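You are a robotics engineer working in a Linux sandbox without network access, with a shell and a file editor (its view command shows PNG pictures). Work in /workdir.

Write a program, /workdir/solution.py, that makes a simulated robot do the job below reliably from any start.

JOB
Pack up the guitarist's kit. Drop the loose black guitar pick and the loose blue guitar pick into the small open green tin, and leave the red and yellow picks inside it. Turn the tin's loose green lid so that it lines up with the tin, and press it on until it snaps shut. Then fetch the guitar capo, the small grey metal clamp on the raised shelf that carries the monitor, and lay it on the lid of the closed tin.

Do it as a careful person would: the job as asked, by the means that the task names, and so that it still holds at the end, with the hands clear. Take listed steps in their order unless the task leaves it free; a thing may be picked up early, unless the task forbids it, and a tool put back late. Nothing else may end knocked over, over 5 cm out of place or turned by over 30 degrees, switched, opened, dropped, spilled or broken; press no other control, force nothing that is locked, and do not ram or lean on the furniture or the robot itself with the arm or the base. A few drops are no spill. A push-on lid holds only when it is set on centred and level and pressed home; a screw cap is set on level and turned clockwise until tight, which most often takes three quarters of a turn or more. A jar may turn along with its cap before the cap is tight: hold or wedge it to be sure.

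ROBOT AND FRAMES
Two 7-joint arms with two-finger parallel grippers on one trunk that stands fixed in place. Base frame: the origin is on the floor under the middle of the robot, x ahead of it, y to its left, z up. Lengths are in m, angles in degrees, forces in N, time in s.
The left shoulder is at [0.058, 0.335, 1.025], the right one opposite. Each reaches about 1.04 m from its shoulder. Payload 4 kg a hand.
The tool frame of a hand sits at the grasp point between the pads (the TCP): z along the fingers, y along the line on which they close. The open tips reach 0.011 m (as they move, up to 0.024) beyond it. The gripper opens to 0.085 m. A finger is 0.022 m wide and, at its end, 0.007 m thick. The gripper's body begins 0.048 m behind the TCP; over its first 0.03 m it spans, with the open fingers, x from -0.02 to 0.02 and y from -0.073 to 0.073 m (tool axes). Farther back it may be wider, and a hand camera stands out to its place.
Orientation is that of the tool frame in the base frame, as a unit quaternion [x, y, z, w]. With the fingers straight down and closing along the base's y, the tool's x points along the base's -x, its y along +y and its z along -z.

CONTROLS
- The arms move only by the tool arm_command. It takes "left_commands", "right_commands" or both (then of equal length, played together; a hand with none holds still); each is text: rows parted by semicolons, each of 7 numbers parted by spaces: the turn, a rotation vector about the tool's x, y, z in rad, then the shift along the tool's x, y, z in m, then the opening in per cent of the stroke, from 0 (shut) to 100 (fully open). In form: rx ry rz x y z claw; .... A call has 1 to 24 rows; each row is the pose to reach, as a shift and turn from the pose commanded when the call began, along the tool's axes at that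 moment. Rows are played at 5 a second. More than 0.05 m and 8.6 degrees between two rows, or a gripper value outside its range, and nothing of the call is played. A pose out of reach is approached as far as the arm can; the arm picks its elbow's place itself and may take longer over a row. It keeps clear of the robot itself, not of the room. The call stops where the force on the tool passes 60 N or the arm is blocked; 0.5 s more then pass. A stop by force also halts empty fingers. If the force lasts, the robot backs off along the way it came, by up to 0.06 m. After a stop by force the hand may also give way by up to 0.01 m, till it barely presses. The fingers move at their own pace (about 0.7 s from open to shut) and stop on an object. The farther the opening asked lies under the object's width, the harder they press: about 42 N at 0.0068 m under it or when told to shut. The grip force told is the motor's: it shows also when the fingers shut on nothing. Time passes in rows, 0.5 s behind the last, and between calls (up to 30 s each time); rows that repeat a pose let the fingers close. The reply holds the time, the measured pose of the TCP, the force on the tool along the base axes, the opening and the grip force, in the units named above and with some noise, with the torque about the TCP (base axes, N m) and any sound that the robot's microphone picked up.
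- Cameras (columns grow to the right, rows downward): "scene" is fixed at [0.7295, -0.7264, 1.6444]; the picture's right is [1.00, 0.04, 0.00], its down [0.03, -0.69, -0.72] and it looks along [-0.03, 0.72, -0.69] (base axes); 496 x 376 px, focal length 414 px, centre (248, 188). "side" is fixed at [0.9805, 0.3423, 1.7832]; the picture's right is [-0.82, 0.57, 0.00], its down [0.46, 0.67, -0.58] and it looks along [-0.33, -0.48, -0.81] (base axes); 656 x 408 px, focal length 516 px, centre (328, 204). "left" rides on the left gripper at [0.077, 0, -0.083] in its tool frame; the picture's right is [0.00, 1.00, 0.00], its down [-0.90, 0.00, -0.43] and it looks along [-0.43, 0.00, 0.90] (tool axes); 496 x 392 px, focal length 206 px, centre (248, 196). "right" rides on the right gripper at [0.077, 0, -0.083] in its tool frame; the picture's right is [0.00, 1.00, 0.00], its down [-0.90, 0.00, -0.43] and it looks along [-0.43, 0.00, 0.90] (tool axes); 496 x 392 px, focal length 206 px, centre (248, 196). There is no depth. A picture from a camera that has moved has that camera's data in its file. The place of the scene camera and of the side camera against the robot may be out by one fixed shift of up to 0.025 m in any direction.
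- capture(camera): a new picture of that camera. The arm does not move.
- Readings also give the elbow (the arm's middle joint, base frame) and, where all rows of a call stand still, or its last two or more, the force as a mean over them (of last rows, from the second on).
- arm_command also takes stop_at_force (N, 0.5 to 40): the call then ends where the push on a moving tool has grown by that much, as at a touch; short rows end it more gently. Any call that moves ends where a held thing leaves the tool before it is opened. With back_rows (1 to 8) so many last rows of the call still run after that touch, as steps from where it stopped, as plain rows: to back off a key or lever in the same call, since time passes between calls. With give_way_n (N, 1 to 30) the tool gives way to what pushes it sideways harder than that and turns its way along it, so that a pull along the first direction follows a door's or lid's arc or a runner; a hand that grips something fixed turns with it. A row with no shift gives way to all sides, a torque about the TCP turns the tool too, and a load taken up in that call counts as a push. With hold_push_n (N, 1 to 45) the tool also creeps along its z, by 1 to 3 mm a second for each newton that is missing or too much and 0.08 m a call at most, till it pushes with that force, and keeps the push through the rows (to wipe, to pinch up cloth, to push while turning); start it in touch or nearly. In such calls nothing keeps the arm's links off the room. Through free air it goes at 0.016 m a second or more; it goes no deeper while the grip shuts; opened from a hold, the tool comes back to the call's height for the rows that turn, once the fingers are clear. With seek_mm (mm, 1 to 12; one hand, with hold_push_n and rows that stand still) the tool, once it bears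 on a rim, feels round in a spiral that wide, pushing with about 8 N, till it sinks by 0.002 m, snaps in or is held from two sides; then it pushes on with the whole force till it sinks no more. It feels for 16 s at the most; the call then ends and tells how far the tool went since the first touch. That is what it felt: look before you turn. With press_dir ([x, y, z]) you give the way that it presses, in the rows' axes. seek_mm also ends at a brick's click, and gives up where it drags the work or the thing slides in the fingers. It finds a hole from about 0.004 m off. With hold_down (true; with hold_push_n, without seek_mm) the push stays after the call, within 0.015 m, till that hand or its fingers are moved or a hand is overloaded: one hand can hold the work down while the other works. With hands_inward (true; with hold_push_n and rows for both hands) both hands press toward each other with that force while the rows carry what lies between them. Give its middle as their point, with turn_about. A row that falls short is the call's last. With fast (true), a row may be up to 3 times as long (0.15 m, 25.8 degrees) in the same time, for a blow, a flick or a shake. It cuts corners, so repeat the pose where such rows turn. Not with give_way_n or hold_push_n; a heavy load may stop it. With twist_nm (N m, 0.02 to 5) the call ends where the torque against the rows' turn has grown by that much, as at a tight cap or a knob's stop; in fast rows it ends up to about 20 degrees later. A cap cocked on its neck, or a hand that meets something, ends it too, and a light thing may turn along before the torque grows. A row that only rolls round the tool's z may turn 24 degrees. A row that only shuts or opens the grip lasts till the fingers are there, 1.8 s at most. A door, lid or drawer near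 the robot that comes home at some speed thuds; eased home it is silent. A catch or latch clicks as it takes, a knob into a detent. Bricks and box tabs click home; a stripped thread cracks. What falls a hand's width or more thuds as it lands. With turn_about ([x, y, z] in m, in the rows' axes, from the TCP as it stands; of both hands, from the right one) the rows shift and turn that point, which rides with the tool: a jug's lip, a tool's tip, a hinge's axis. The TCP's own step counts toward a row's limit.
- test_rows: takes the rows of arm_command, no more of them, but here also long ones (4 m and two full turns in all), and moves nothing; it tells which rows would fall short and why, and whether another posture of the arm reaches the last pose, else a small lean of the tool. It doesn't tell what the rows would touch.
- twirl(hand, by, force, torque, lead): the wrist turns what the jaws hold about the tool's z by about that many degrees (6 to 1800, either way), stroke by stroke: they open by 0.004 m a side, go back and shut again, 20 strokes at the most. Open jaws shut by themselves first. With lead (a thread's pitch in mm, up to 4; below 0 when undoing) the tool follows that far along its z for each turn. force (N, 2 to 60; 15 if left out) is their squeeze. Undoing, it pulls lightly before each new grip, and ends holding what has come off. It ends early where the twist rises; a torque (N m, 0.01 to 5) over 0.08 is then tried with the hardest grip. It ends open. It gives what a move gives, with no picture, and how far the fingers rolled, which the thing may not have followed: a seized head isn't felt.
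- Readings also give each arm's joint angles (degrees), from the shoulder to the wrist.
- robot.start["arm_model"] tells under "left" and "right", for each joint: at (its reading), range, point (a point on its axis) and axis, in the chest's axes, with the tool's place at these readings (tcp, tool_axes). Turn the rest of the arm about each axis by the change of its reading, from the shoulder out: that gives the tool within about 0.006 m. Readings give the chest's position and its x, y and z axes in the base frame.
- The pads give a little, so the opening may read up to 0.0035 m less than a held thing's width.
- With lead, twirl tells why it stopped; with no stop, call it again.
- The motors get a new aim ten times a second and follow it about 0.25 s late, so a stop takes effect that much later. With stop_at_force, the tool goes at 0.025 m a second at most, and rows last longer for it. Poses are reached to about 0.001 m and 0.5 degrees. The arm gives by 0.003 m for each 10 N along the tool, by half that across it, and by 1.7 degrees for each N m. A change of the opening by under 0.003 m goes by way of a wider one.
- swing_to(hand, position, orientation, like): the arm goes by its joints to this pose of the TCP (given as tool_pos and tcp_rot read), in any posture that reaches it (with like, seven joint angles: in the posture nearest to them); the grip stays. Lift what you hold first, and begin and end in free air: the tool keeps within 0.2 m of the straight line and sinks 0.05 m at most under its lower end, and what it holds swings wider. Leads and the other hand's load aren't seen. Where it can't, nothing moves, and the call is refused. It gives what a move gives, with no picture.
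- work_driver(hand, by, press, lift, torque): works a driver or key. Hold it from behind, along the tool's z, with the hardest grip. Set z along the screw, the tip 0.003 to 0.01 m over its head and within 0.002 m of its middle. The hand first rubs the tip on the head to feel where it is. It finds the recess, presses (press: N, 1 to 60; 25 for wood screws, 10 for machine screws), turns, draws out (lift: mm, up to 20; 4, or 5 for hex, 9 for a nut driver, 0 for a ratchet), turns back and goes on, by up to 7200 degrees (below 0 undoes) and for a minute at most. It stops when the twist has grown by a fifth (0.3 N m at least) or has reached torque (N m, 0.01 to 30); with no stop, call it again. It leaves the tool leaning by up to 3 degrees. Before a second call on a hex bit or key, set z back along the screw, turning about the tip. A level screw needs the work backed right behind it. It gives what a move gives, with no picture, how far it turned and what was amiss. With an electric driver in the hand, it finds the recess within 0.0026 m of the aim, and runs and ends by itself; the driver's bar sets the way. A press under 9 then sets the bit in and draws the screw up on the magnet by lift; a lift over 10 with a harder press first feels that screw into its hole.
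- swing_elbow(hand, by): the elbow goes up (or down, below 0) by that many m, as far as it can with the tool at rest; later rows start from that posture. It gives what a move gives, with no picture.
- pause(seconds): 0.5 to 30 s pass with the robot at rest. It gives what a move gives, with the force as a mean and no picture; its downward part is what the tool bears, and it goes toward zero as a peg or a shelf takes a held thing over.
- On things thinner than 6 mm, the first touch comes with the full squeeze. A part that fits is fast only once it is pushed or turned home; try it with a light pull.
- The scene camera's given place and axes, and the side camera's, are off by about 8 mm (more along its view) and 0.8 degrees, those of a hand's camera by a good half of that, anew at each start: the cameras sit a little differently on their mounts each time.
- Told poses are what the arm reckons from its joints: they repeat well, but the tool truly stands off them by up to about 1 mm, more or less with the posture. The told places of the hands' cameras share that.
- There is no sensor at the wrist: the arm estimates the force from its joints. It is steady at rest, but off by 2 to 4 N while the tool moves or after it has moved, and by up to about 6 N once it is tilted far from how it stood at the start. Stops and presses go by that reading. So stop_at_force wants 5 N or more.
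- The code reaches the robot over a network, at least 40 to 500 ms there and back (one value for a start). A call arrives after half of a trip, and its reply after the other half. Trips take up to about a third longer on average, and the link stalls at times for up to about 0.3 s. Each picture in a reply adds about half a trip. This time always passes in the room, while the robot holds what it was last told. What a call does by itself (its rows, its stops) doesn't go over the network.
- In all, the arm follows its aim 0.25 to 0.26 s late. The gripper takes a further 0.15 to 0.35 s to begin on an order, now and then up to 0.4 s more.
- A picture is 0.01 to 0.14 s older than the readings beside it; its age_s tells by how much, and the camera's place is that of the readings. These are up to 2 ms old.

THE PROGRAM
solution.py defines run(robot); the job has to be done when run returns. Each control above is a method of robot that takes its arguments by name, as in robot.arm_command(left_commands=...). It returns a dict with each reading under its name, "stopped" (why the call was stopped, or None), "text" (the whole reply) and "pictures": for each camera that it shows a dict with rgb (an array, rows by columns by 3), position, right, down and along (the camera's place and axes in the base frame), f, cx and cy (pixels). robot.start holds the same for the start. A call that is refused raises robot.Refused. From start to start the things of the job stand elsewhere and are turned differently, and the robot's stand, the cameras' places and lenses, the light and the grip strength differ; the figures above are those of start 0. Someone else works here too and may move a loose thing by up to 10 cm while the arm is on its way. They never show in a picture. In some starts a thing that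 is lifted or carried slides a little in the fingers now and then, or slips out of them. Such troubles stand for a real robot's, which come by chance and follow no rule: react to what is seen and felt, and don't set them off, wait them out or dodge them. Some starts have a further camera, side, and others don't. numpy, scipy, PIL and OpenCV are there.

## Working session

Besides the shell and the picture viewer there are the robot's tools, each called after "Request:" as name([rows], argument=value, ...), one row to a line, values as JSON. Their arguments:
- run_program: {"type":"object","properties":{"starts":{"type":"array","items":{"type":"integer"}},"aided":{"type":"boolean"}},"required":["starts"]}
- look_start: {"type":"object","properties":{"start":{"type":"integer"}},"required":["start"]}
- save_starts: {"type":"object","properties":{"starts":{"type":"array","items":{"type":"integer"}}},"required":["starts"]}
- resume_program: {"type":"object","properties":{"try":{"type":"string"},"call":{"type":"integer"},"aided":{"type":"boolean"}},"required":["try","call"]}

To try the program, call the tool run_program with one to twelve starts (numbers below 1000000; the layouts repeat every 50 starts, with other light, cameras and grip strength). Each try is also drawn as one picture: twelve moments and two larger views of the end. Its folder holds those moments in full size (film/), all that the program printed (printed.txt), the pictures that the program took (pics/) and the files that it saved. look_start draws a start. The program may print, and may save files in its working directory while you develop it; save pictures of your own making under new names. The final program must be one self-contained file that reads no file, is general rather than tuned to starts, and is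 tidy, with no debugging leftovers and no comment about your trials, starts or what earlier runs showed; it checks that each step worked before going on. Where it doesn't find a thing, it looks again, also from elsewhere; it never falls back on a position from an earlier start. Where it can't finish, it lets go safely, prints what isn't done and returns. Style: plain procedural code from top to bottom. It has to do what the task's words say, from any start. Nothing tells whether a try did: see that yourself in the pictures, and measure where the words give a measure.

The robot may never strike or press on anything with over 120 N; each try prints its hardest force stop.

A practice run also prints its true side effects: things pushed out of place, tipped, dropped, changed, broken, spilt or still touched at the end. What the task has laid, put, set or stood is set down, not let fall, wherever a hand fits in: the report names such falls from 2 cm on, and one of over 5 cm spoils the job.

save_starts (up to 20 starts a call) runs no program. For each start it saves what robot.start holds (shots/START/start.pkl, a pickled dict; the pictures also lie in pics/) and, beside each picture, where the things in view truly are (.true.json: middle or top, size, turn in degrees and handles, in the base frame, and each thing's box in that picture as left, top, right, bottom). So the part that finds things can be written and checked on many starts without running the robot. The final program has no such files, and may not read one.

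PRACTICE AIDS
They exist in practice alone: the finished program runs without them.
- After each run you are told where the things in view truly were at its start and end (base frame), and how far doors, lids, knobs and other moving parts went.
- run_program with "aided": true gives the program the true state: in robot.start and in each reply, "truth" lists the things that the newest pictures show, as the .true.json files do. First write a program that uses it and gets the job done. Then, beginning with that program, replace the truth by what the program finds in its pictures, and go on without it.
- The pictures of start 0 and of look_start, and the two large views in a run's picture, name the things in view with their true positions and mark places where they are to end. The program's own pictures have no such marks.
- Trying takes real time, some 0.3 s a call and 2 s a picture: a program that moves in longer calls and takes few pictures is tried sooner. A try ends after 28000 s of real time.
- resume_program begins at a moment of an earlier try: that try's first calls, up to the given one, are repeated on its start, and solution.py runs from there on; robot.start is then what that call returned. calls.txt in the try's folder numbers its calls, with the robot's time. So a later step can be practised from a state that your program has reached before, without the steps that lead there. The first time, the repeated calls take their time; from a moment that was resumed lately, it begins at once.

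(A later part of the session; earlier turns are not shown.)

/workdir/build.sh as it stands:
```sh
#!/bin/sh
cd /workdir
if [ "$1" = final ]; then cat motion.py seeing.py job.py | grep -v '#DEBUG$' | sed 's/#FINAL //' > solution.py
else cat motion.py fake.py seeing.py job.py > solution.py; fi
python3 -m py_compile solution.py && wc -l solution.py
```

View /workdir/runs/117_start1241/film.png

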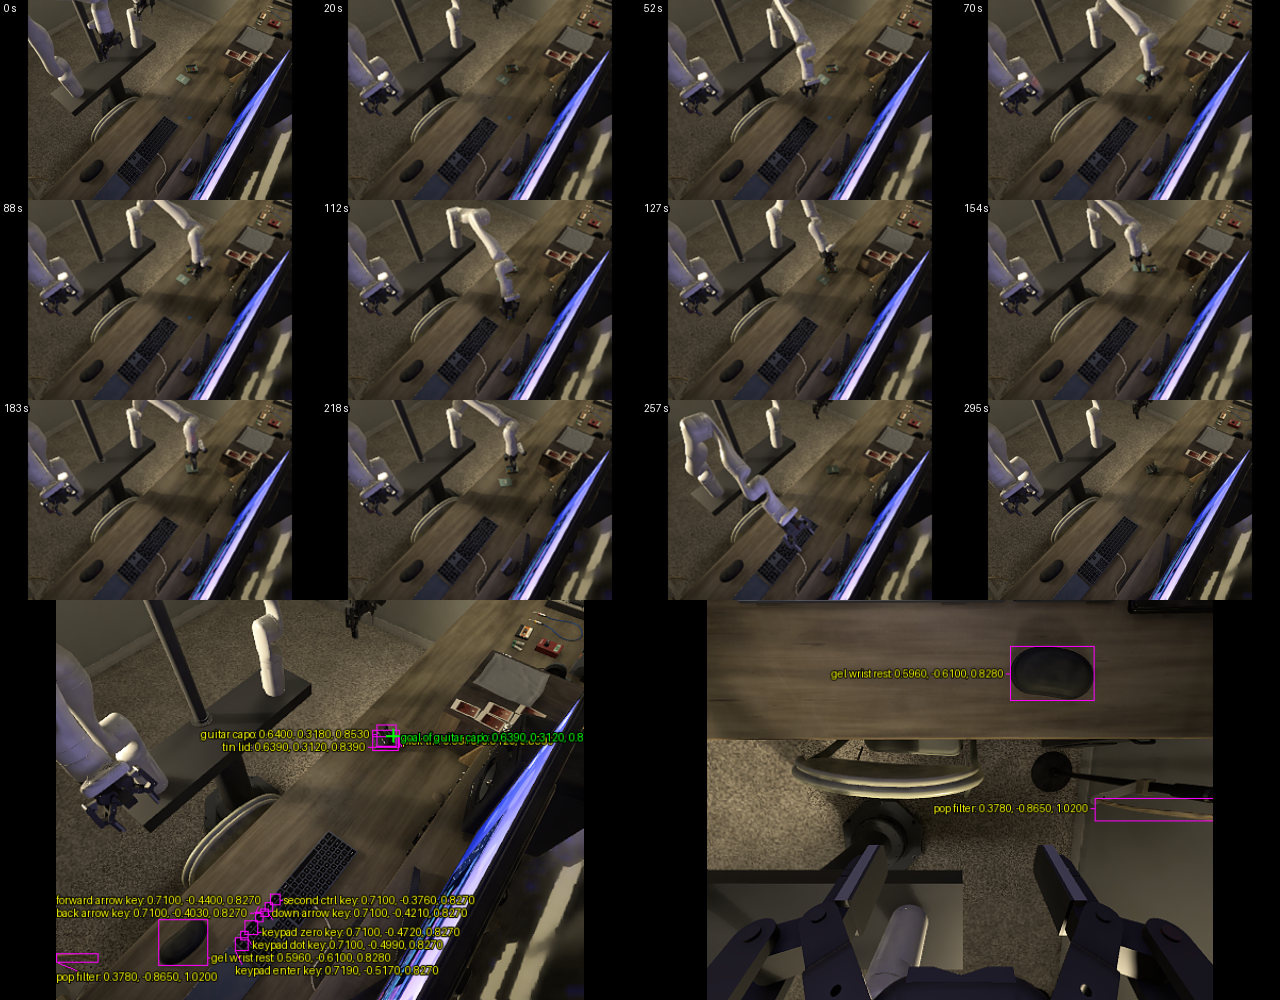

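View /workdir/v/r1241.png

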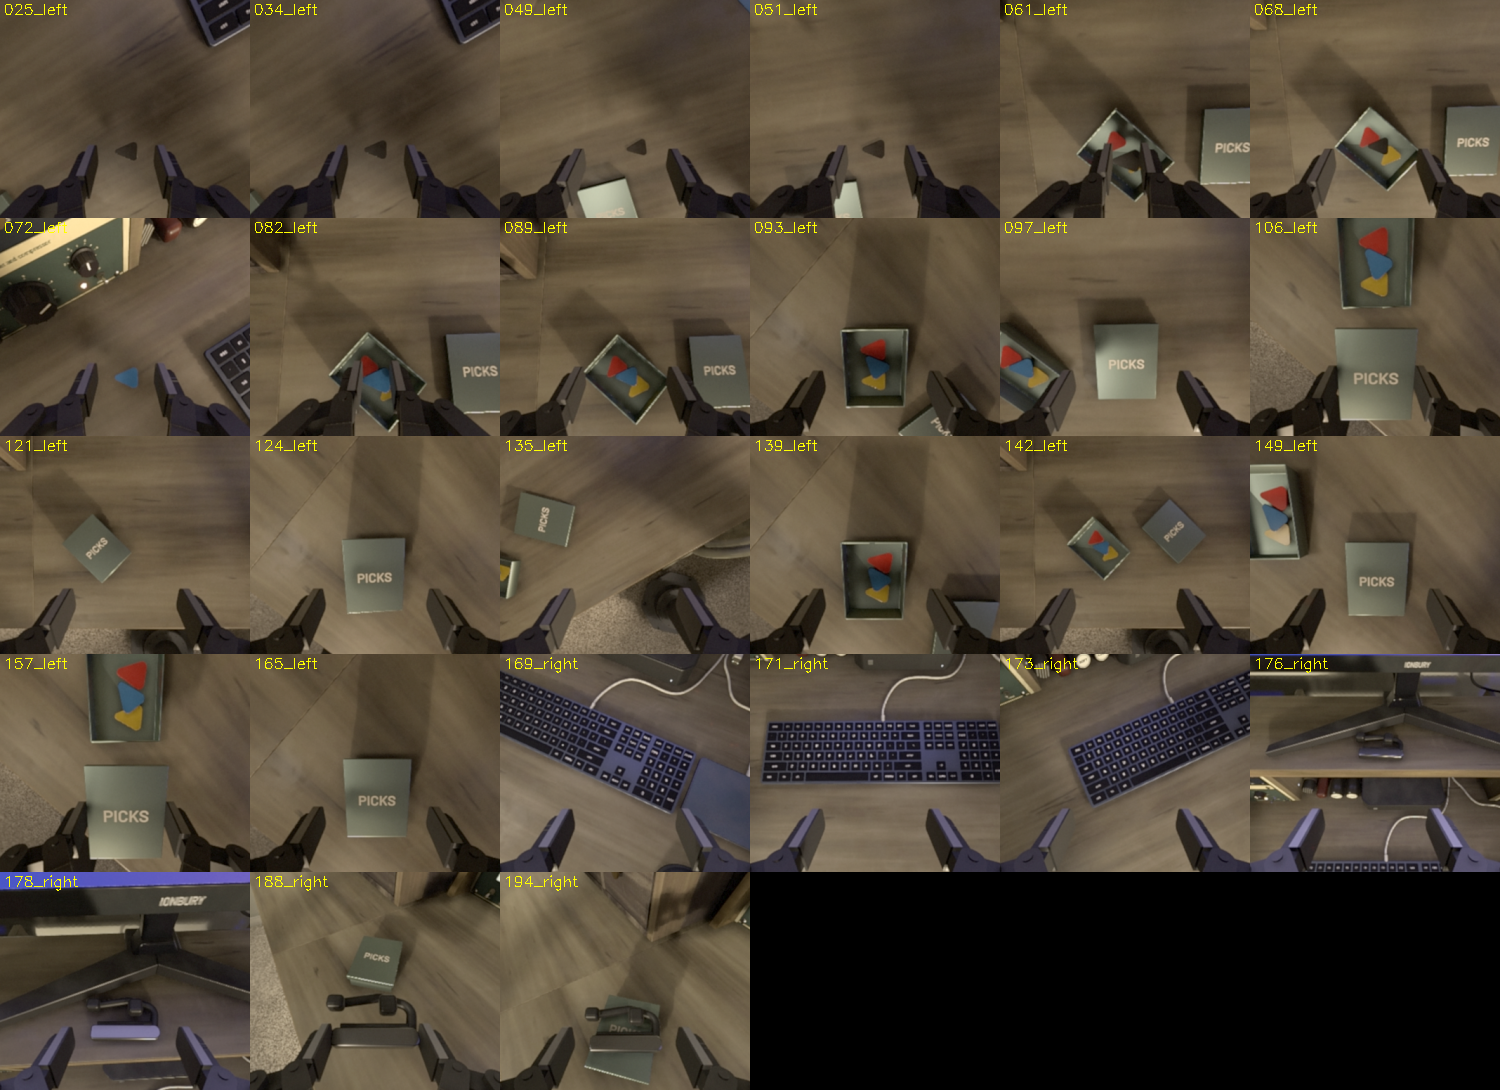

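View /workdir/v/r1232.png

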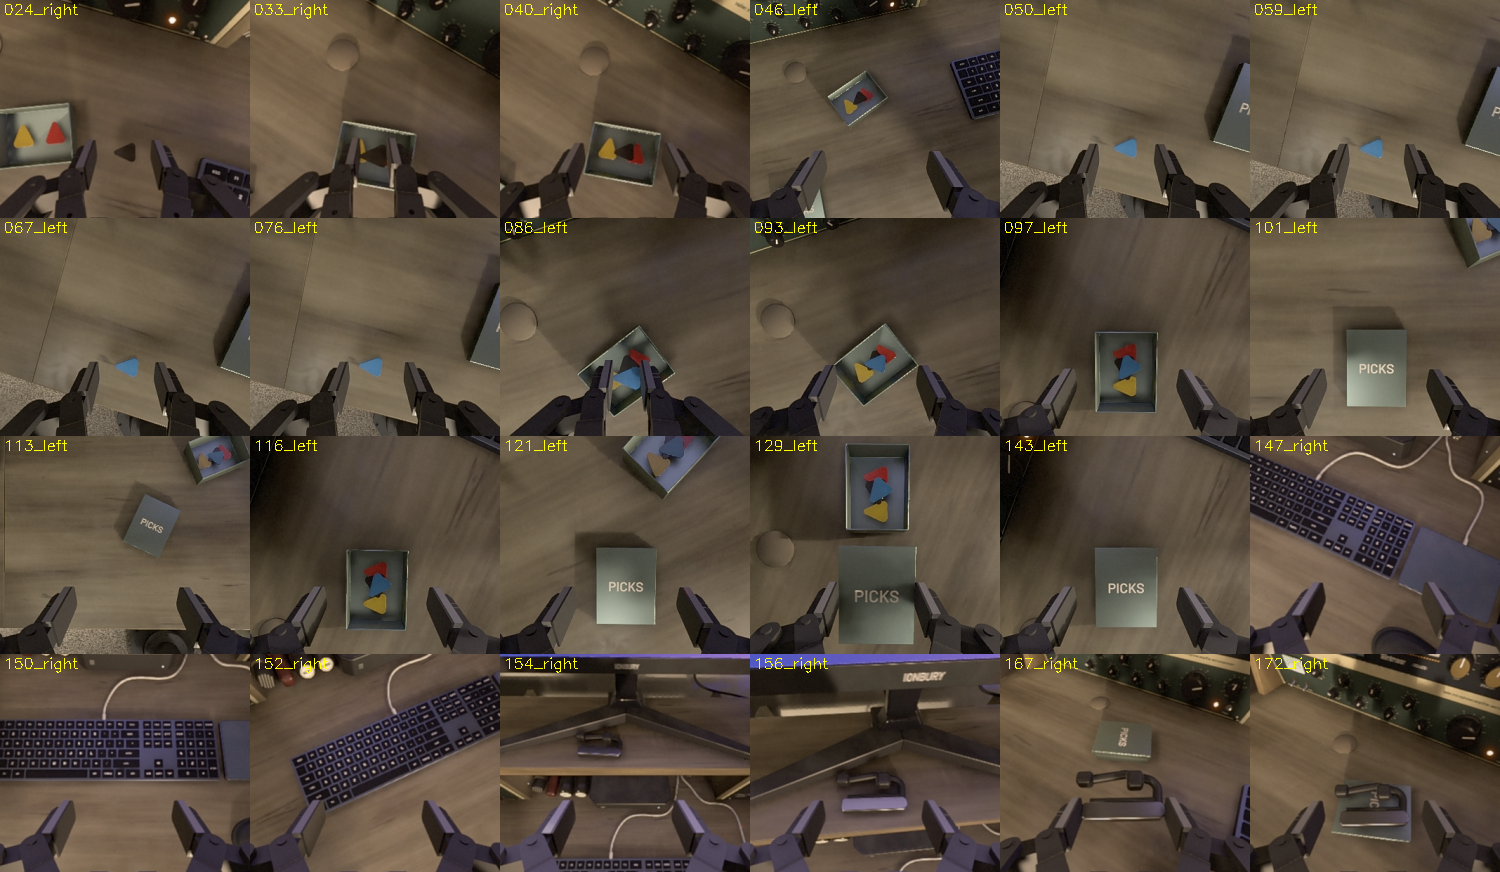

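View /workdir/v/r1233.png

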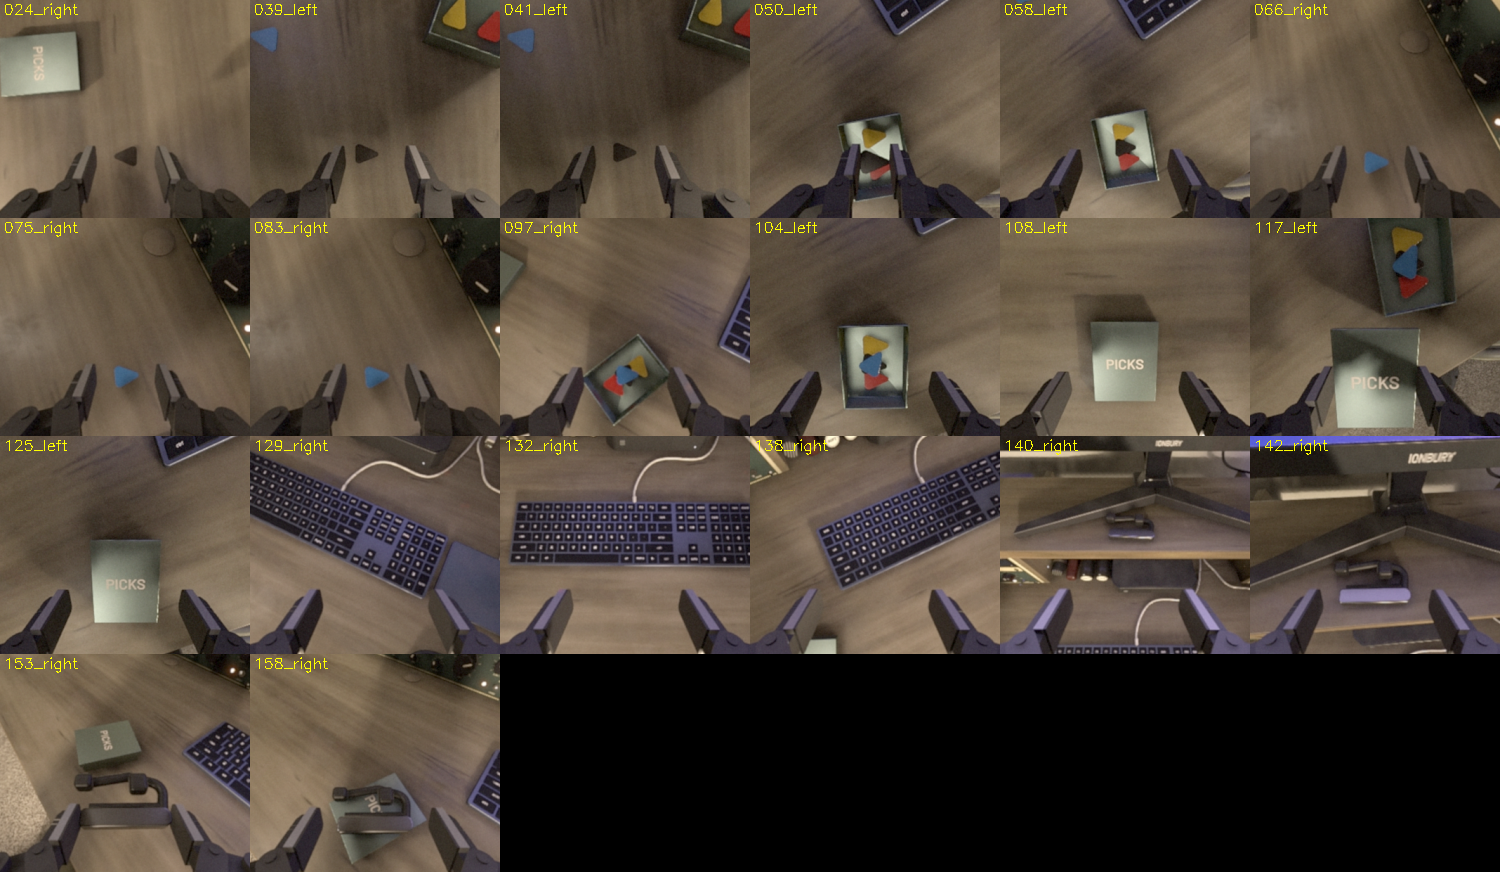

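```bash
cd /workdir && cat e37.py && grep -v '^  [lr] t=' runs/116_start31/trace.txt | cut -c1-220 | tail -70
```

```text
_bring = bring_capo
def bring_capo(hand, flip, lean):
    arm = state[hand]
    if arm['pos'][2] > SHELF and not state.get('dropped'):
        state['dropped'] = True
        rng = np.random.default_rng(int(abs(state['places']['closed tin'][0]) * 1e7))
        y, z = arm['pos'][1:]
        step = rng.choice([0.025, 0.025, 0.012, 0.006]); x = rng.uniform(0.87, 0.95) - (0.025 - step)
        way = [(p[:3], frame(*p[3:])) for p in steps_along([np.array([*arm['pos'], arm['az'], lean, 0]), np.array([0.84, y, z, 0, lean, 0])], step)]
        n = max(1, sum(p[0] > x for p, _ in way))
        say('DROP', step, x, n, len(way))
        play(hand, way[:n])
        arm['gap'] = 0.078
        play(hand, way[n:] + way[-1:] * 2)
        move(hand, np.array([0.84, y, z]), gap=0.03, hold=3)
        return False
    return _bring(hand, flip, lean)

def pack(todo):
    state['loose'] = []
    survey()
    print('RESULT', close_tin() and lay_capo())
CAPO [  0.7091  -0.2214   0.836  -53.929    0.    ] ('right', 90, 58)
LOOK 29 right take_capo
   saw capo [  0.7091  -0.2214   0.836  -53.929    0.    ] off [ 3.1 -1.4] z -21.0 turn 2.1 tilt 163
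LAID 0.0
TURN OVER [ 0.6   -0.23   0.905] 90
SEARCH capo [ 0.5999 -0.2305  0.9051]
LOOK 30 right find_fallen
LOOK 31 right find_fallen
LOOK 32 right find_fallen
FALLEN [(0.00397575, array([  0.6326,  -0.2509,   0.836 , 144.5146,   0.    ]))]
   saw capo [  0.6326  -0.2509   0.836  144.5146   0.    ] off [ 5.6 -2.9] z -16.0 turn 176.5 tilt 159
   saw capo [  0.6326  -0.2509   0.836  144.5146   0.    ] off [ 5.6 -2.9] z -16.0 turn 176.5 tilt 159
CAPO [  0.6326  -0.2509   0.836  144.5146   0.    ] ('right', 270, 58)
LOOK 33 right take_capo
   saw capo [  0.6251  -0.2519   0.836  147.5625   0.    ] off [-1.9 -3.9] z -16.0 turn 179.6 tilt 159
LAID 0.0
TURN OVER [ 0.6   -0.26   0.905] 90
SEARCH capo [ 0.6005 -0.2629  0.8912]
LOOK 34 right find_fallen
LOOK 35 right find_fallen
ASTRAY
UNWIND right None [-11.9  -1.9  16.9 100.4  -7.6  68.   31.9]
LOOK 36 right find_fallen
FALLEN [(0.00378, array([  0.617 ,  -0.2602,   0.836 , -49.836 ,   0.    ]))]
   saw capo [  0.617   -0.2602   0.836  -49.836    0.    ] off [10.  -4.2] z -7.0 turn 138.2 tilt 2
   saw capo [  0.617   -0.2602   0.836  -49.836    0.    ] off [10.  -4.2] z -7.0 turn 138.2 tilt 2
CAPO [  0.617   -0.2602   0.836  -49.836    0.    ] ('right', 90, 58)
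LOOK 37 right take_capo
   saw capo [  0.6044  -0.2558   0.836  171.       1.    ] off [-2.6  0.2] z -7.0 turn -1.0 tilt 2
   saw capo [  0.6044  -0.2558   0.836  171.       1.    ] off [-2.6  0.2] z -7.0 turn -1.0 tilt 2
CAPO [  0.6044  -0.2558   0.836  171.       1.    ] ('right', 180, 20)
UNWIND right None [ -5.9  -3.5  19.5 101.7  -5.5  68.1  26.7]
LOOK 38 right take_capo
   saw capo [  0.608  -0.254   0.836 170.5     1.   ] off [1. 2.] z -7.0 turn -1.5 tilt 2
SEARCH capo [ 0.6319 -0.2578  0.8774]
LOOK 39 right find_fallen
LOOK 40 right find_fallen
LOOK 41 right find_fallen
FALLEN [(0.0035685, array([  0.6191,  -0.2661,   0.836 , -56.2738,   0.    ]))]
   saw capo [  0.6191  -0.2661   0.836  -56.2738   0.    ] off [10.1 -3.1] z -7.0 turn 134.7 tilt 2
   saw capo [  0.6191  -0.2661   0.836  -56.2738   0.    ] off [10.1 -3.1] z -7.0 turn 134.7 tilt 2
CAPO [  0.6191  -0.2661   0.836  -56.2738   0.    ] ('right', 90, 58)
LOOK 42 right take_capo
   saw capo [  0.6055  -0.2627   0.836  168.625    1.    ] off [-3.5  0.3] z -7.0 turn -0.4 tilt 2
   saw capo [  0.6055  -0.2627   0.836  168.625    1.    ] off [-3.5  0.3] z -7.0 turn -0.4 tilt 2
CAPO [  0.6055  -0.2627   0.836  168.625    1.    ] ('left', 90, 50)
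UNWIND right None [ -6.9  -3.5  18.8 101.7  -6.   68.1  27.4]
LOOK 43 left take_capo
   saw capo [  0.6115  -0.2593   0.836  170.1875   1.    ] off [2.5 3.7] z -7.0 turn 1.2 tilt 2
LAID False
SEARCH capo [ 0.5876 -0.0881  0.8965]
LOOK 44 right find_fallen
LOOK 45 right find_fallen
LOOK 46 right find_fallen
FALLEN [(0.0033120000000000003, array([  0.6313,  -0.1995,   0.836 , -54.3302,   0.    ]))]
   saw capo [  0.6313  -0.1995   0.836  -54.3302   0.    ] off [12.3 -8.5] z -7.0 turn 140.7 tilt 2
   saw capo [  0.6313  -0.1995   0.836  -54.3302   0.    ] off [12.3 -8.5] z -7.0 turn 140.7 tilt 2
CAPO [  0.6313  -0.1995   0.836  -54.3302   0.    ] ('right', 90, 58)
LOOK 47 right take_capo
   saw capo [  0.6163  -0.1898   0.836  164.4375   1.    ] off [-2.7  1.2] z -7.0 turn -0.6 tilt 2
   saw capo [  0.6163  -0.1898   0.836  164.4375   1.    ] off [-2.7  1.2] z -7.0 turn -0.6 tilt 2
CAPO [  0.6163  -0.1898   0.836  164.4375   1.    ] ('right', 270, 20)
LOOK 48 right take_capo
   saw capo [  0.6196  -0.1883   0.836  165.125    1.    ] off [0.6 2.7] z -7.0 turn 0.1 tilt 2
LOOK 49 right bring_capo
   saw closed tin [ 0.5449 -0.0152  0.842  90.9375] off [ 0.9 -1.2] z 0.0 turn -0.1 tilt 0
LAID True
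LOOK 50 right lay_capo
   saw capo [  0.5436  -0.0111   0.858  137.9375   1.    ] off [1.6 2.9] z -6.0 turn -1.1 tilt 2
UNWIND right None [-18.   -2.9   8.4 101.3  -6.7  68.5  28.3]
```

```bash
cd /workdir && grep -v '^  [lr] t=' runs/116_start35/trace.txt | cut -c1-220 | tail -50
```

```text
CAPO [  0.6083  -0.2186   0.836  -77.566    0.    ] ('right', 90, 58)
LOOK 26 right take_capo
   saw capo [ 0.597  -0.2132  0.836  88.9375  0.    ] off [-4.  -1.2] z -16.0 turn 179.9 tilt 159
   saw capo [ 0.597  -0.2132  0.836  88.9375  0.    ] off [-4.  -1.2] z -16.0 turn 179.9 tilt 159
CAPO [ 0.597  -0.2132  0.836  88.9375  0.    ] ('right', 270, 58)
LOOK 27 right take_capo
   saw capo [ 0.5984 -0.2129  0.836  89.375   0.    ] off [-2.6 -0.9] z -16.0 turn -179.6 tilt 159
LAID 0.0
TURN OVER [ 0.6   -0.23   0.905] 90
SEARCH capo [ 0.6001 -0.231   0.8901]
UNWIND right None [  1.9  -3.9  26.9 102.   -5.   67.9  26.3]
LOOK 28 right find_fallen
LOOK 29 right find_fallen
LOOK 30 right find_fallen
FALLEN [(0.00392625, array([  0.6171,  -0.2309,   0.836 , -53.5078,   0.    ]))]
   saw capo [  0.6171  -0.2309   0.836  -53.5078   0.    ] off [14.1 -7.9] z -7.0 turn 150.5 tilt 2
   saw capo [  0.6171  -0.2309   0.836  -53.5078   0.    ] off [14.1 -7.9] z -7.0 turn 150.5 tilt 2
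CAPO [  0.6171  -0.2309   0.836  -53.5078   0.    ] ('right', 90, 58)
LOOK 31 right take_capo
   saw capo [  0.602   -0.2217   0.836  156.4375   1.    ] off [-1.   1.3] z -7.0 turn 0.4 tilt 2
   saw capo [  0.602   -0.2217   0.836  156.4375   1.    ] off [-1.   1.3] z -7.0 turn 0.4 tilt 2
CAPO [  0.602   -0.2217   0.836  156.4375   1.    ] ('left', 180, 30)
UNWIND right None [ -2.8  -3.6  22.3 101.6  -5.1  68.3  26.8]
LOOK 32 left take_capo
   saw capo [  0.5784  -0.3003   0.836  152.75     1.    ] off [2.4 4.7] z -7.0 turn -1.2 tilt 2
   saw capo [  0.5784  -0.3003   0.836  152.75     1.    ] off [2.4 4.7] z -7.0 turn -1.2 tilt 2
CAPO [  0.5784  -0.3003   0.836  152.75     1.    ] ('left', 180, 30)
LOOK 33 left take_capo
   saw capo [  0.5783  -0.3031   0.836  153.75     1.    ] off [2.3 1.9] z -7.0 turn -0.2 tilt 2
LAID False
SEARCH capo [ 0.586  -0.1816  0.8887]
LOOK 34 right find_fallen
LOOK 35 right find_fallen
LOOK 36 right find_fallen
FALLEN [(0.0036315, array([  0.5932,  -0.2777,   0.836 , -67.0687,   0.    ]))]
   saw capo [  0.5932  -0.2777   0.836  -67.0687   0.    ] off [18.2 -0.7] z -7.0 turn 143.9 tilt 2
   saw capo [  0.5932  -0.2777   0.836  -67.0687   0.    ] off [18.2 -0.7] z -7.0 turn 143.9 tilt 2
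CAPO [  0.5932  -0.2777   0.836  -67.0687   0.    ] ('right', 90, 58)
LOOK 37 right take_capo
   saw capo [  0.5742  -0.2749   0.836  148.5      1.    ] off [-0.8  2.1] z -7.0 turn -0.5 tilt 2
   saw capo [  0.5742  -0.2749   0.836  148.5      1.    ] off [-0.8  2.1] z -7.0 turn -0.5 tilt 2
CAPO [  0.5742  -0.2749   0.836  148.5      1.    ] ('left', 180, 30)
UNWIND right None [ -2.1  -3.8  23.2 102.   -5.5  67.8  27.2]
LOOK 38 left take_capo
   saw capo [  0.5773  -0.2755   0.836  149.0625   1.    ] off [2.3 1.5] z -7.0 turn 0.1 tilt 2
LOOK 39 left bring_capo
   saw closed tin [ 0.5447 -0.054   0.842  23.2812] off [-0.3 -2. ] z 0.0 turn 0.3 tilt 0
LAID True
LOOK 40 left lay_capo
   saw capo [  0.5435  -0.057    0.858  129.5625   1.    ] off [1.5 0. ] z -6.0 turn 0.6 tilt 2
```

```bash
cd /workdir && cat motion.py
```

```text
"""Packs the guitarist's kit: two picks into the tin, the lid pressed on, the capo laid on top."""
import contextlib
import functools
import itertools

import cv2
import numpy as np
from scipy.spatial.transform import Rotation

# A thing's place is [x, y, z of its top, heading of its long axis]; metres and degrees.
DESK, SHELF = 0.82, 0.975
TIN = np.array([0.082, 0.062, 0.020])
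LID = np.array([0.086, 0.066, 0.008])
BAR = np.array([0.070, 0.015, 0.016])
PICK_HEIGHT, TIN_FLOOR, CLOSED_TOP = 0.0012, DESK + 0.004, DESK + 0.022
CAPO_MIDDLE, CAPO_WIDTH = 0.0195, 0.048
SIZES = {'tin': TIN, 'lid': LID, 'closed tin': np.array([0.086, 0.066, 0.022]),
         'black': (0.024, 0.02), 'blue': (0.024, 0.02)}
KEYS, KEYBOARD_LENGTH = DESK + 0.009, 0.44
# Areas in which things are looked for (ranges of x and y), and the grid on which they are mapped.
WORK_AREA = ((0.502, 0.92), (-0.35, 0.55))
WHOLE_DESK = ((0.502, 0.96), (-0.55, 0.55))
SHELF_AREA = ((0.93, 1.10), (-0.55, 0.05))
BELOW_SHELF = ((0.56, 0.96), (-0.60, -0.04))
CELL = 0.0015
# The desk's wood in white light: greenness and blueness.
WOOD = (-0.146, -0.276)
# Ways to pinch a pick by its rim: turn from its axis, width, middle (toward the tip, to the left), best lean.
PINCHES = ((0, 0.0254, 0, 0, 17), (66.3, 0.021, -0.00615, -0.00115, 42), (-66.3, 0.021, -0.00615, 0.00115, 42))
# Tall furniture (place, length and width), with y counted from the keyboard's left end:
# the rack with the shelf, its cheek, the drawer unit and its knob.
FURNITURE = (((1.125, 0, SHELF, 0), (0.40, 2.0)), ((0.99, 0.529, SHELF, 0), (0.20, 0.04)),
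             ((0.962, 0.792, 0.982, 0), (0.40, 0.50)), ((0.762, 0.67, 0.92, 0), (0.05, 0.10)))
# Sidesteps (x, y) by which a way is led round the furniture.
SIDESTEPS = ((0, -0.04), (-0.04, 0), (0, -0.08), (-0.07, -0.07), (0, -0.14), (-0.14, 0), (-0.14, -0.14))
# Poses from which the desk is seen (x, y, heading, lean); the first six cover all of it.
LOOKOUTS = ((0.47, 0.27, 0, 25), (0.58, 0.27, 0, 25), (0.68, 0.25, 0, 30),
            (0.47, -0.03, 0, 25), (0.58, -0.03, 0, 25), (0.68, -0.03, 0, 30),
            (0.50, 0.40, -20, 30), (0.52, 0.12, -30, 20), (0.68, 0.12, -15, 35), (0.52, -0.18, 25, 30),
            (0.70, -0.22, 15, 35), (0.72, -0.34, -10, 35), (0.56, -0.38, 0, 25))
LOOKOUT_HEIGHT = DESK + 0.135
SHELF_LOOKOUTS = ((0.84, -0.30), (0.87, -0.16), (0.88, -0.38))
BELOW_LOOKOUTS = ((0.67, -0.46, 25, 35), (0.65, -0.31, 0, 35), (0.67, -0.16, -25, 35))
# How far a tin that is out of reach is pulled nearer for each degree that it is turned.
PULL = 0.0015
# The x up to which the open hand gets round a fallen capo without meeting the rack.
BEFORE_RACK = 0.862
# Grips on the capo, by the bar's ends and across its width: middle (toward the frame), span, opening asked.
CAPO_GRIPS = {0: (-CAPO_MIDDLE, BAR[0], 0.055), 90: (-0.0025, CAPO_WIDTH, 0.01)}
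# The leans at which an overturned capo is gripped and let go again.
TURNING_OVER = (58, -55)
# How a lid that was let go may rest (height, slopes along and across it): beside the tin, on its rim, or leaning on it.
LID_RESTS = ((0.008, (0, 0)), (0.027, (0, 0)),
             (0.028, (0.14, 0)), (0.028, (-0.14, 0)), (0.028, (0, 0.16)), (0.028, (0, -0.16)),
             (0.021, (0.26, 0)), (0.021, (-0.26, 0)), (0.021, (0, 0.33)), (0.021, (0, -0.33)))
# The way of the lid's low corner from the tin's: mm along both walls, mm up, and how far the lid is tipped.
HOOKING = ((-5, 14, 0), (-5, 10, 0.35), (-5, 6, 0.7), (-5, 2, 1), (-5, -2, 1), (-5, -5, 1), (-5, -5, 1),
           (-2, -5, 1), (1, -5, 1), (3.5, -5, 1),
           (3.7, -5, 0.8), (3.9, -5, 0.6), (4.1, -4.8, 0.4), (4.3, -4.5, 0.2), (4.5, -4.2, 0), (4.5, -4.2, 0))
# How far the lid is tipped along and across: where there is room, enough for one that has drooped in the fingers.
TIPPING, LEAST_TIPPING = (11, 7), (5.5, 7)

SHOULDER = {'left': np.array([0.058, 0.335, 1.025]), 'right': np.array([0.058, -0.335, 1.025])}
WRIST_REACH = 0.712
# Joint angles of an arm with its elbow up and nothing twisted.
EASY_POSTURE = [0, 5, 0, 100, 0, 68, 0]
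FULL_GAP = 0.085
UP = np.array([0.0, 0.0, 1.0])

state = {}


# ---------------------------------------------------------------- geometry

def unit(az):
    return np.array([np.cos(np.radians(az)), np.sin(np.radians(az)), 0.0])


def wrap(angle, period=360):
    return (angle + period / 2) % period - period / 2


def apart(a, b):
    return np.hypot(a[0] - b[0], a[1] - b[1])


def at_height(place, z):
    return np.array([place[0], place[1], z])


def heading_to(start, end):
    return np.degrees(np.arctan2(end[1] - start[1], end[0] - start[0]))


def bearing(hand, pos):
    return heading_to(SHOULDER[hand], pos)


def frame(az, lean, roll=0):
    """Tool axes with the fingers leaning toward heading az and the camera on top; roll lifts the left jaw."""
    lean, roll = np.radians([lean, roll])
    y = unit(az - 90) * np.cos(roll) - UP * np.sin(roll)
    z = unit(az) * np.sin(lean) + np.cross(unit(az), y) * np.cos(lean)
    return np.column_stack([np.cross(y, z), y, z])


def tip_length(gap):
    """How far the fingertips stand out beyond the TCP; they move on an arc."""
    return np.sqrt(0.0572 ** 2 - (gap / 2 - 0.005) ** 2) - 0.0329


def toe(az, lean, gap):
    """From the TCP to the middle between the two lowest corners of the fingertips."""
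    return frame(az, lean) @ [-0.011, 0, tip_length(gap)]


def in_reach(hand, pos, az, lean, roll=0):
    wrist = pos - 0.31 * frame(az, lean, roll)[:, 2]
    return np.linalg.norm(wrist - SHOULDER[hand]) < WRIST_REACH and abs(wrap(az - bearing(hand, pos))) < 140


@functools.lru_cache
def hand_points(gap):
    """Points on the outside of fingers, gripper, camera and wrist, in the tool frame."""
    points = []
    for back, outs, half in ((0, (0, 0.008), 0.011), (0.008, (0, 0.008), 0.011), (0.017, (0, 0.015), 0.0135),
                             (0.028, (0, 0.018), 0.0135), (0.039, (0, 0.014, 0.028), 0.02),
                             (0.052, (0, 0.016, 0.033), 0.02)):
        points += [(x, side * (gap / 2 + out), tip_length(gap) - back)
                   for x in (-half, 0, half) for out in outs for side in (-1, 1)]
    points += [(x, y, z) for x in (-0.02, 0.02) for y in np.linspace(-0.07, 0.07, 7) for z in (-0.05, -0.07)]
    points += [(x, y, z) for x, z in ((0.07, -0.075), (0.096, -0.072), (0.108, -0.095)) for y in (-0.022, 0, 0.022)]
    points += [(0.08, y, z) for y in (-0.045, 0, 0.045) for z in (-0.14, -0.18)]
    points += [0.047 * unit(a) - back * UP for a in range(0, 360, 45) for back in np.arange(0.09, 0.34, 0.03)]
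    return np.array(points)


def clearance(pos, az, lean, gap, boxes):
    """Least distance between the hand and upright boxes; negative inside one."""
    points = pos + hand_points(gap) @ frame(az, lean).T
    least = 1.0
    for place, size in boxes:
        rel = points - place[:3]
        out = np.column_stack([abs(rel @ unit(place[3])) - size[0] / 2,
                               abs(rel @ unit(place[3] + 90)) - size[1] / 2, rel[:, 2]])
        least = min(least, (np.linalg.norm(np.maximum(out, 0), axis=1) + np.minimum(out.max(axis=1), 0)).min())
    return least


def furniture():
    """The furniture, placed by the keyboard; until that is seen, as near as it can stand."""
    end = max((place[1] + size[1] / 2 for place, size in state['keyboard']), default=-0.16)
    return [(np.add(place, [0, end, 0, 0]), size) for place, size in FURNITURE]


def reachable(hand, pos, az, lean, above=0):
    """Whether the open hand gets to this pose, and to the one so far above it, clear of the furniture."""
    return all(in_reach(hand, each, az, lean) and clearance(each, az, lean, FULL_GAP, furniture()) > 0.006
               for each in (pos + above * UP, pos))


def crowding(pos, az, lean, gap, but):
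    """Cost of coming near the furniture or any known thing except the one named."""
    things = [(place, SIZES[name]) for name, place in state['places'].items() if name != but] + state['keyboard']
    return (max(0, 0.004 - clearance(pos, az, lean, gap, things)) * 1000
            + max(0, 0.02 - clearance(pos, az, lean, gap, furniture())) * 200)


def outside(points, place, size):
    """How far points (x, y) lie outside a thing's footprint; negative inside."""
    rel = np.asarray(points)[..., :2] - place[:2]
    return np.maximum(abs(rel @ unit(place[3])[:2]) - size[0] / 2, abs(rel @ unit(place[3] + 90)[:2]) - size[1] / 2)


def level_axes(heading):
    return np.array([unit(heading)[:2], unit(heading + 90)[:2]])


def rim(place, size):
    """Points (x, y) round a box's footprint."""
    return place[:2] + rectangle(size)[:, 0] @ level_axes(place[3])


def overlap(place, size, other, other_size):
    """How far one thing's outline reaches into another's footprint; negative if they are apart."""
    return -outside(rim(place, size), other, other_size).min()


def on_tin(lid):
    """Whether a lid at this place must lie or lean on the tin."""
    tin = state['places'].get('tin')
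    return tin is not None and (overlap(lid, LID, tin, TIN) > 0.005 or apart(lid, tin) < 0.03)


def desk_grid(z):
    return [np.array([x, y, z]) for x in np.arange(0.54, 0.85, 0.03) for y in np.arange(-0.32, 0.42, 0.03)]


def on_keys(point, margin):
    return any(outside(point, *box) < margin for box in state['keyboard'])


def free_desk(point):
    """Whether a thing let go over this point would lie on the desk, beside the keyboard and off the furniture."""
    return (point[0] > WORK_AREA[0][0] + 0.015 and not on_keys(point, 0.03)
            and all(outside(point, *box) > 0.095 for box in furniture()))


def facing(place, az):
    """The direction of a thing's long axis that is nearest to az."""
    return az + wrap(place[3] - az, 180)


def around(place, reach):
    return (place[0] - reach, place[0] + reach), (place[1] - reach, place[1] + reach)


# ---------------------------------------------------------------- arms

def read(hand, what):
    return np.array(state['reply'][f'{hand}_{what}'])


def tcp(hand):
    return read(hand, 'tool_pos') - state[hand]['too_high'] * UP


def tool_pose(hand):
    return tcp(hand), Rotation.from_quat(read(hand, 'tcp_rot')).as_matrix()


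def adopt(hand, pos, axes):
    """Takes this as the pose that the hand was last told."""
    az = np.degrees(np.arctan2(axes[0, 1], -axes[1, 1]))
    lean, roll = np.degrees(np.arcsin([axes[:, 2] @ unit(az), -axes[2, 1]]))
    state[hand].update(pos=pos, axes=axes, lean=lean, roll=roll, az=bearing(hand, pos) + wrap(az - bearing(hand, pos)))


def play(hand, poses, **options):
    """Leads a hand through poses (position, axes); tells whether it got to the last one."""
    arm = state[hand]
    for first in range(0, len(poses), 24):
        part = poses[first:first + 24]
        rows = [[*Rotation.from_matrix(arm['axes'].T @ axes).as_rotvec(), *(arm['axes'].T @ (pos - arm['pos'])),
                 min(100, arm['gap'] / 0.000851)] for pos, axes in part]
        text = ';'.join(' '.join(f'{value:.5f}' for value in row) for row in rows)
        state['reply'] = state['robot'].arm_command(**{f'{hand}_commands': text}, **options)
        trace(hand, part[-1], options)#DEBUG
        state['snapped'] |= 'snap' in state['reply']['text']
        pos, axes = tool_pose(hand)
        astray = np.linalg.norm(pos - part[-1][0]) > 0.012 or np.linalg.norm(axes - part[-1][1]) > 0.1
        if state['reply']['stopped'] or astray or 'hold_push_n' in options:
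            if astray and not state['reply']['stopped']: say('ASTRAY')#DEBUG
            adopt(hand, pos, axes)
            return False
        adopt(hand, *part[-1])
    return True


def steps_along(corners, step):
    """Poses (x, y, z, heading, lean, roll) at short steps from each corner of a way to the next."""
    poses = []
    for start, goal in zip(corners, corners[1:]):
        count = np.ceil(max(0.5, np.linalg.norm((goal - start)[:3]) / step, np.linalg.norm((goal - start)[3:]) / 7.5))
        poses += list(np.linspace(start, goal, int(count) + 1)[1:])
    return poses


def route(start, goal, gap):
    """The corners of a way, straight unless the furniture is in it, and whether it draws very near to that."""
    def room(poses):
        return min(clearance(pose[:3], *pose[3:5], gap, furniture()) for pose in poses)
    ways = [[start, goal]]
    for sidestep in SIDESTEPS:
        first, last = np.array([start, goal]) + [*sidestep, 0, 0, 0, 0]
        ways += [[start, last, last, goal], [start, first, first, goal], [start, first, first, last, last, goal]]
    enough = min(0.02, room([start, goal]) - 0.002)
    way = next((way for way in ways if room(steps_along(way, 0.01)) > enough), ways[0])
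    return way, room(steps_along(way, 0.01)) < min(0.006, room([start]) - 0.001)


def move(hand, pos=None, az=None, lean=None, gap=None, roll=0, step=0.04, hold=0, **options):
    """Goes to a pose, of which what is None stays, and gently where it may touch; tells whether it got there."""
    arm = state[hand]
    start = np.array([*arm['pos'], arm['az'], arm['lean'], arm['roll']])
    goal = np.array([*(arm['pos'] if pos is None else pos), arm['az'] if az is None else az,
                     arm['lean'] if lean is None else lean, roll])
    goal[3] = bearing(hand, goal) + wrap(goal[3] - bearing(hand, goal))
    arm['gap'] = arm['gap'] if gap is None else gap
    way, tight = route(start, goal, arm['gap'])
    if len(way) > 2 or tight: say('ROUTE', [(c - start)[:3] for c in way[1:]], tight)#DEBUG
    if tight:
        options.setdefault('stop_at_force', 8)
    return play(hand, [(pose[:3], frame(*pose[3:])) for pose in steps_along(way, step) + [goal] * hold], **options)


def aim(hand, pos):
    """The pose to command so that the hand, with its present offset, ends over pos."""
    return pos + at_height(state[hand]['pos'] - tcp(hand), 0)


def rise(hand, by, **options):
    return move(hand, state[hand]['pos'] + by * UP, **options)


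def lift_clear(hand, z):
    """Raises an empty hand to at least this height."""
    for _ in range(2):
        if state[hand]['pos'][2] < z - 0.002:
            move(hand, at_height(state[hand]['pos'], z))


def feel_down(hand, pos, **options):
    """Sinks slowly toward pos until it touches; returns how far above pos it ended."""
    move(hand, pos, step=0.003, stop_at_force=5, **options)
    return tcp(hand)[2] - pos[2]


def touch_desk(hand, pos):
    """Feels for the desk, due at pos, and corrects the height that the arm reckons; tells whether the way was free."""
    arm = state[hand]
    error = feel_down(hand, pos - 0.009 * UP) - 0.009
    if abs(arm['too_high'] + error) > 0.0055:
        return error < 0
    arm.update(too_high=arm['too_high'] + error, pos=arm['pos'] - error * UP)
    say('HEIGHT', hand, round(arm['too_high'] * 1000, 1))#DEBUG
    return True


def twist(hand):
    """How far the joints that turn the arm about itself have wound up; the last one may go farther."""
    return (abs(read(hand, 'joint angles')[::2]) - [0, 0, 0, 55]).max()


def unwind(hand):
    """Swings the arm into an easy posture with the hand staying where it is."""
    arm = state[hand]
    position = arm['pos'] + arm['too_high'] * UP
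    with contextlib.suppress(state['robot'].Refused):
        state['reply'] = state['robot'].swing_to(hand=hand, position=position.tolist(), like=EASY_POSTURE,
                                                 orientation=Rotation.from_matrix(arm['axes']).as_quat().tolist())
        say('UNWIND', hand, state['reply']['stopped'], read(hand, 'joint angles'))#DEBUG
        if state['reply']['stopped']:
            adopt(hand, *tool_pose(hand))


def park(hand):
    if not state[hand]['parked']:
        lift_clear(hand, DESK + 0.08)
        move(hand, [0.40, 0.46 if hand == 'left' else -0.46, 1.10], 0, 15)
        state[hand]['parked'] = True
        if twist(hand) > 50:
            unwind(hand)


def travel(hand, pos, az, lean, gap):
    """Brings an empty hand to a pose over the desk, with the other arm out of the way; anew if the arm winds up."""
    park('right' if hand == 'left' else 'left')
    arm = state[hand]
    for again in (False, True):
        if again:
            park(hand)
        arm['parked'] = False
        if apart(arm['pos'], pos) > 0.03 or abs(wrap(arm['az'] - az)) > 25:
            lift_clear(hand, DESK + 0.07)
            if pos[2] < DESK + 0.07:
                move(hand, at_height(pos, DESK + 0.07), az, lean, gap)
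        move(hand, pos, az, lean, gap, hold=1)
        if twist(hand) < 95:
            break


def carry(hand, pos, az, lean, holds, step=0.025):
    """Moves a held thing to a pose, going on after a stop while it is still held; tells whether it got there."""
    for _ in range(4):
        if move(hand, pos, az, lean, step=step, hold=1) or not holds(hand):
            return holds(hand)
    return False


def carry_over_desk(hand, pos, az, lean, holds, avoid):
    """Carries a thing at a level, by a way round the things to avoid where the straight one crosses them."""
    arm = state[hand]
    start, options = arm['pos'], []
    for via in [(start + pos) / 2] + desk_grid(pos[2]):
        way = np.concatenate([np.linspace(start, via, 20), np.linspace(via, pos, 20)])
        lengths = np.linalg.norm(np.diff(way, axis=0), axis=1)
        over = sum(lengths[outside(way[1:], place, size) < 0.025].sum() for place, size in avoid)
        share = lengths[:19].sum() / max(lengths.sum(), 0.001)
        turn = wrap(arm['az'] - bearing(hand, start)) * (1 - share) + wrap(az - bearing(hand, pos)) * share
        pose = via, bearing(hand, via) + turn, arm['lean'] + share * (lean - arm['lean'])
        if not options or reachable(hand, *pose):
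            options.append((lengths.sum() + 8 * over + 0.02 * bool(options), pose))
    detour = min(options, key=lambda option: option[0])
    return (detour is options[0] or carry(hand, *detour[1], holds)) and carry(hand, pos, az, lean, holds)


def stand_off(hand, pos, az, lean, distance):
    """A pose short of this one and facing it, from which the place is seen past a thing held well over the desk."""
    options = []
    for aside in range(-120, 121, 15):
        spot, heading = pos - distance * unit(az + aside), az + 0.4 * aside
        cost = (abs(aside) / 100 + 3 * apart(spot, state[hand]['pos'])
                + 40 * max(0, 0.55 - spot[0]) + 3 * on_keys(spot, 0.03))
        options.append((cost + 5 * (not reachable(hand, spot, heading, lean)), spot, heading))
    return min(options, key=lambda option: option[0])[1:]
```

```bash
cd /workdir && ./build.sh
```

```text
1696 solution.py
```

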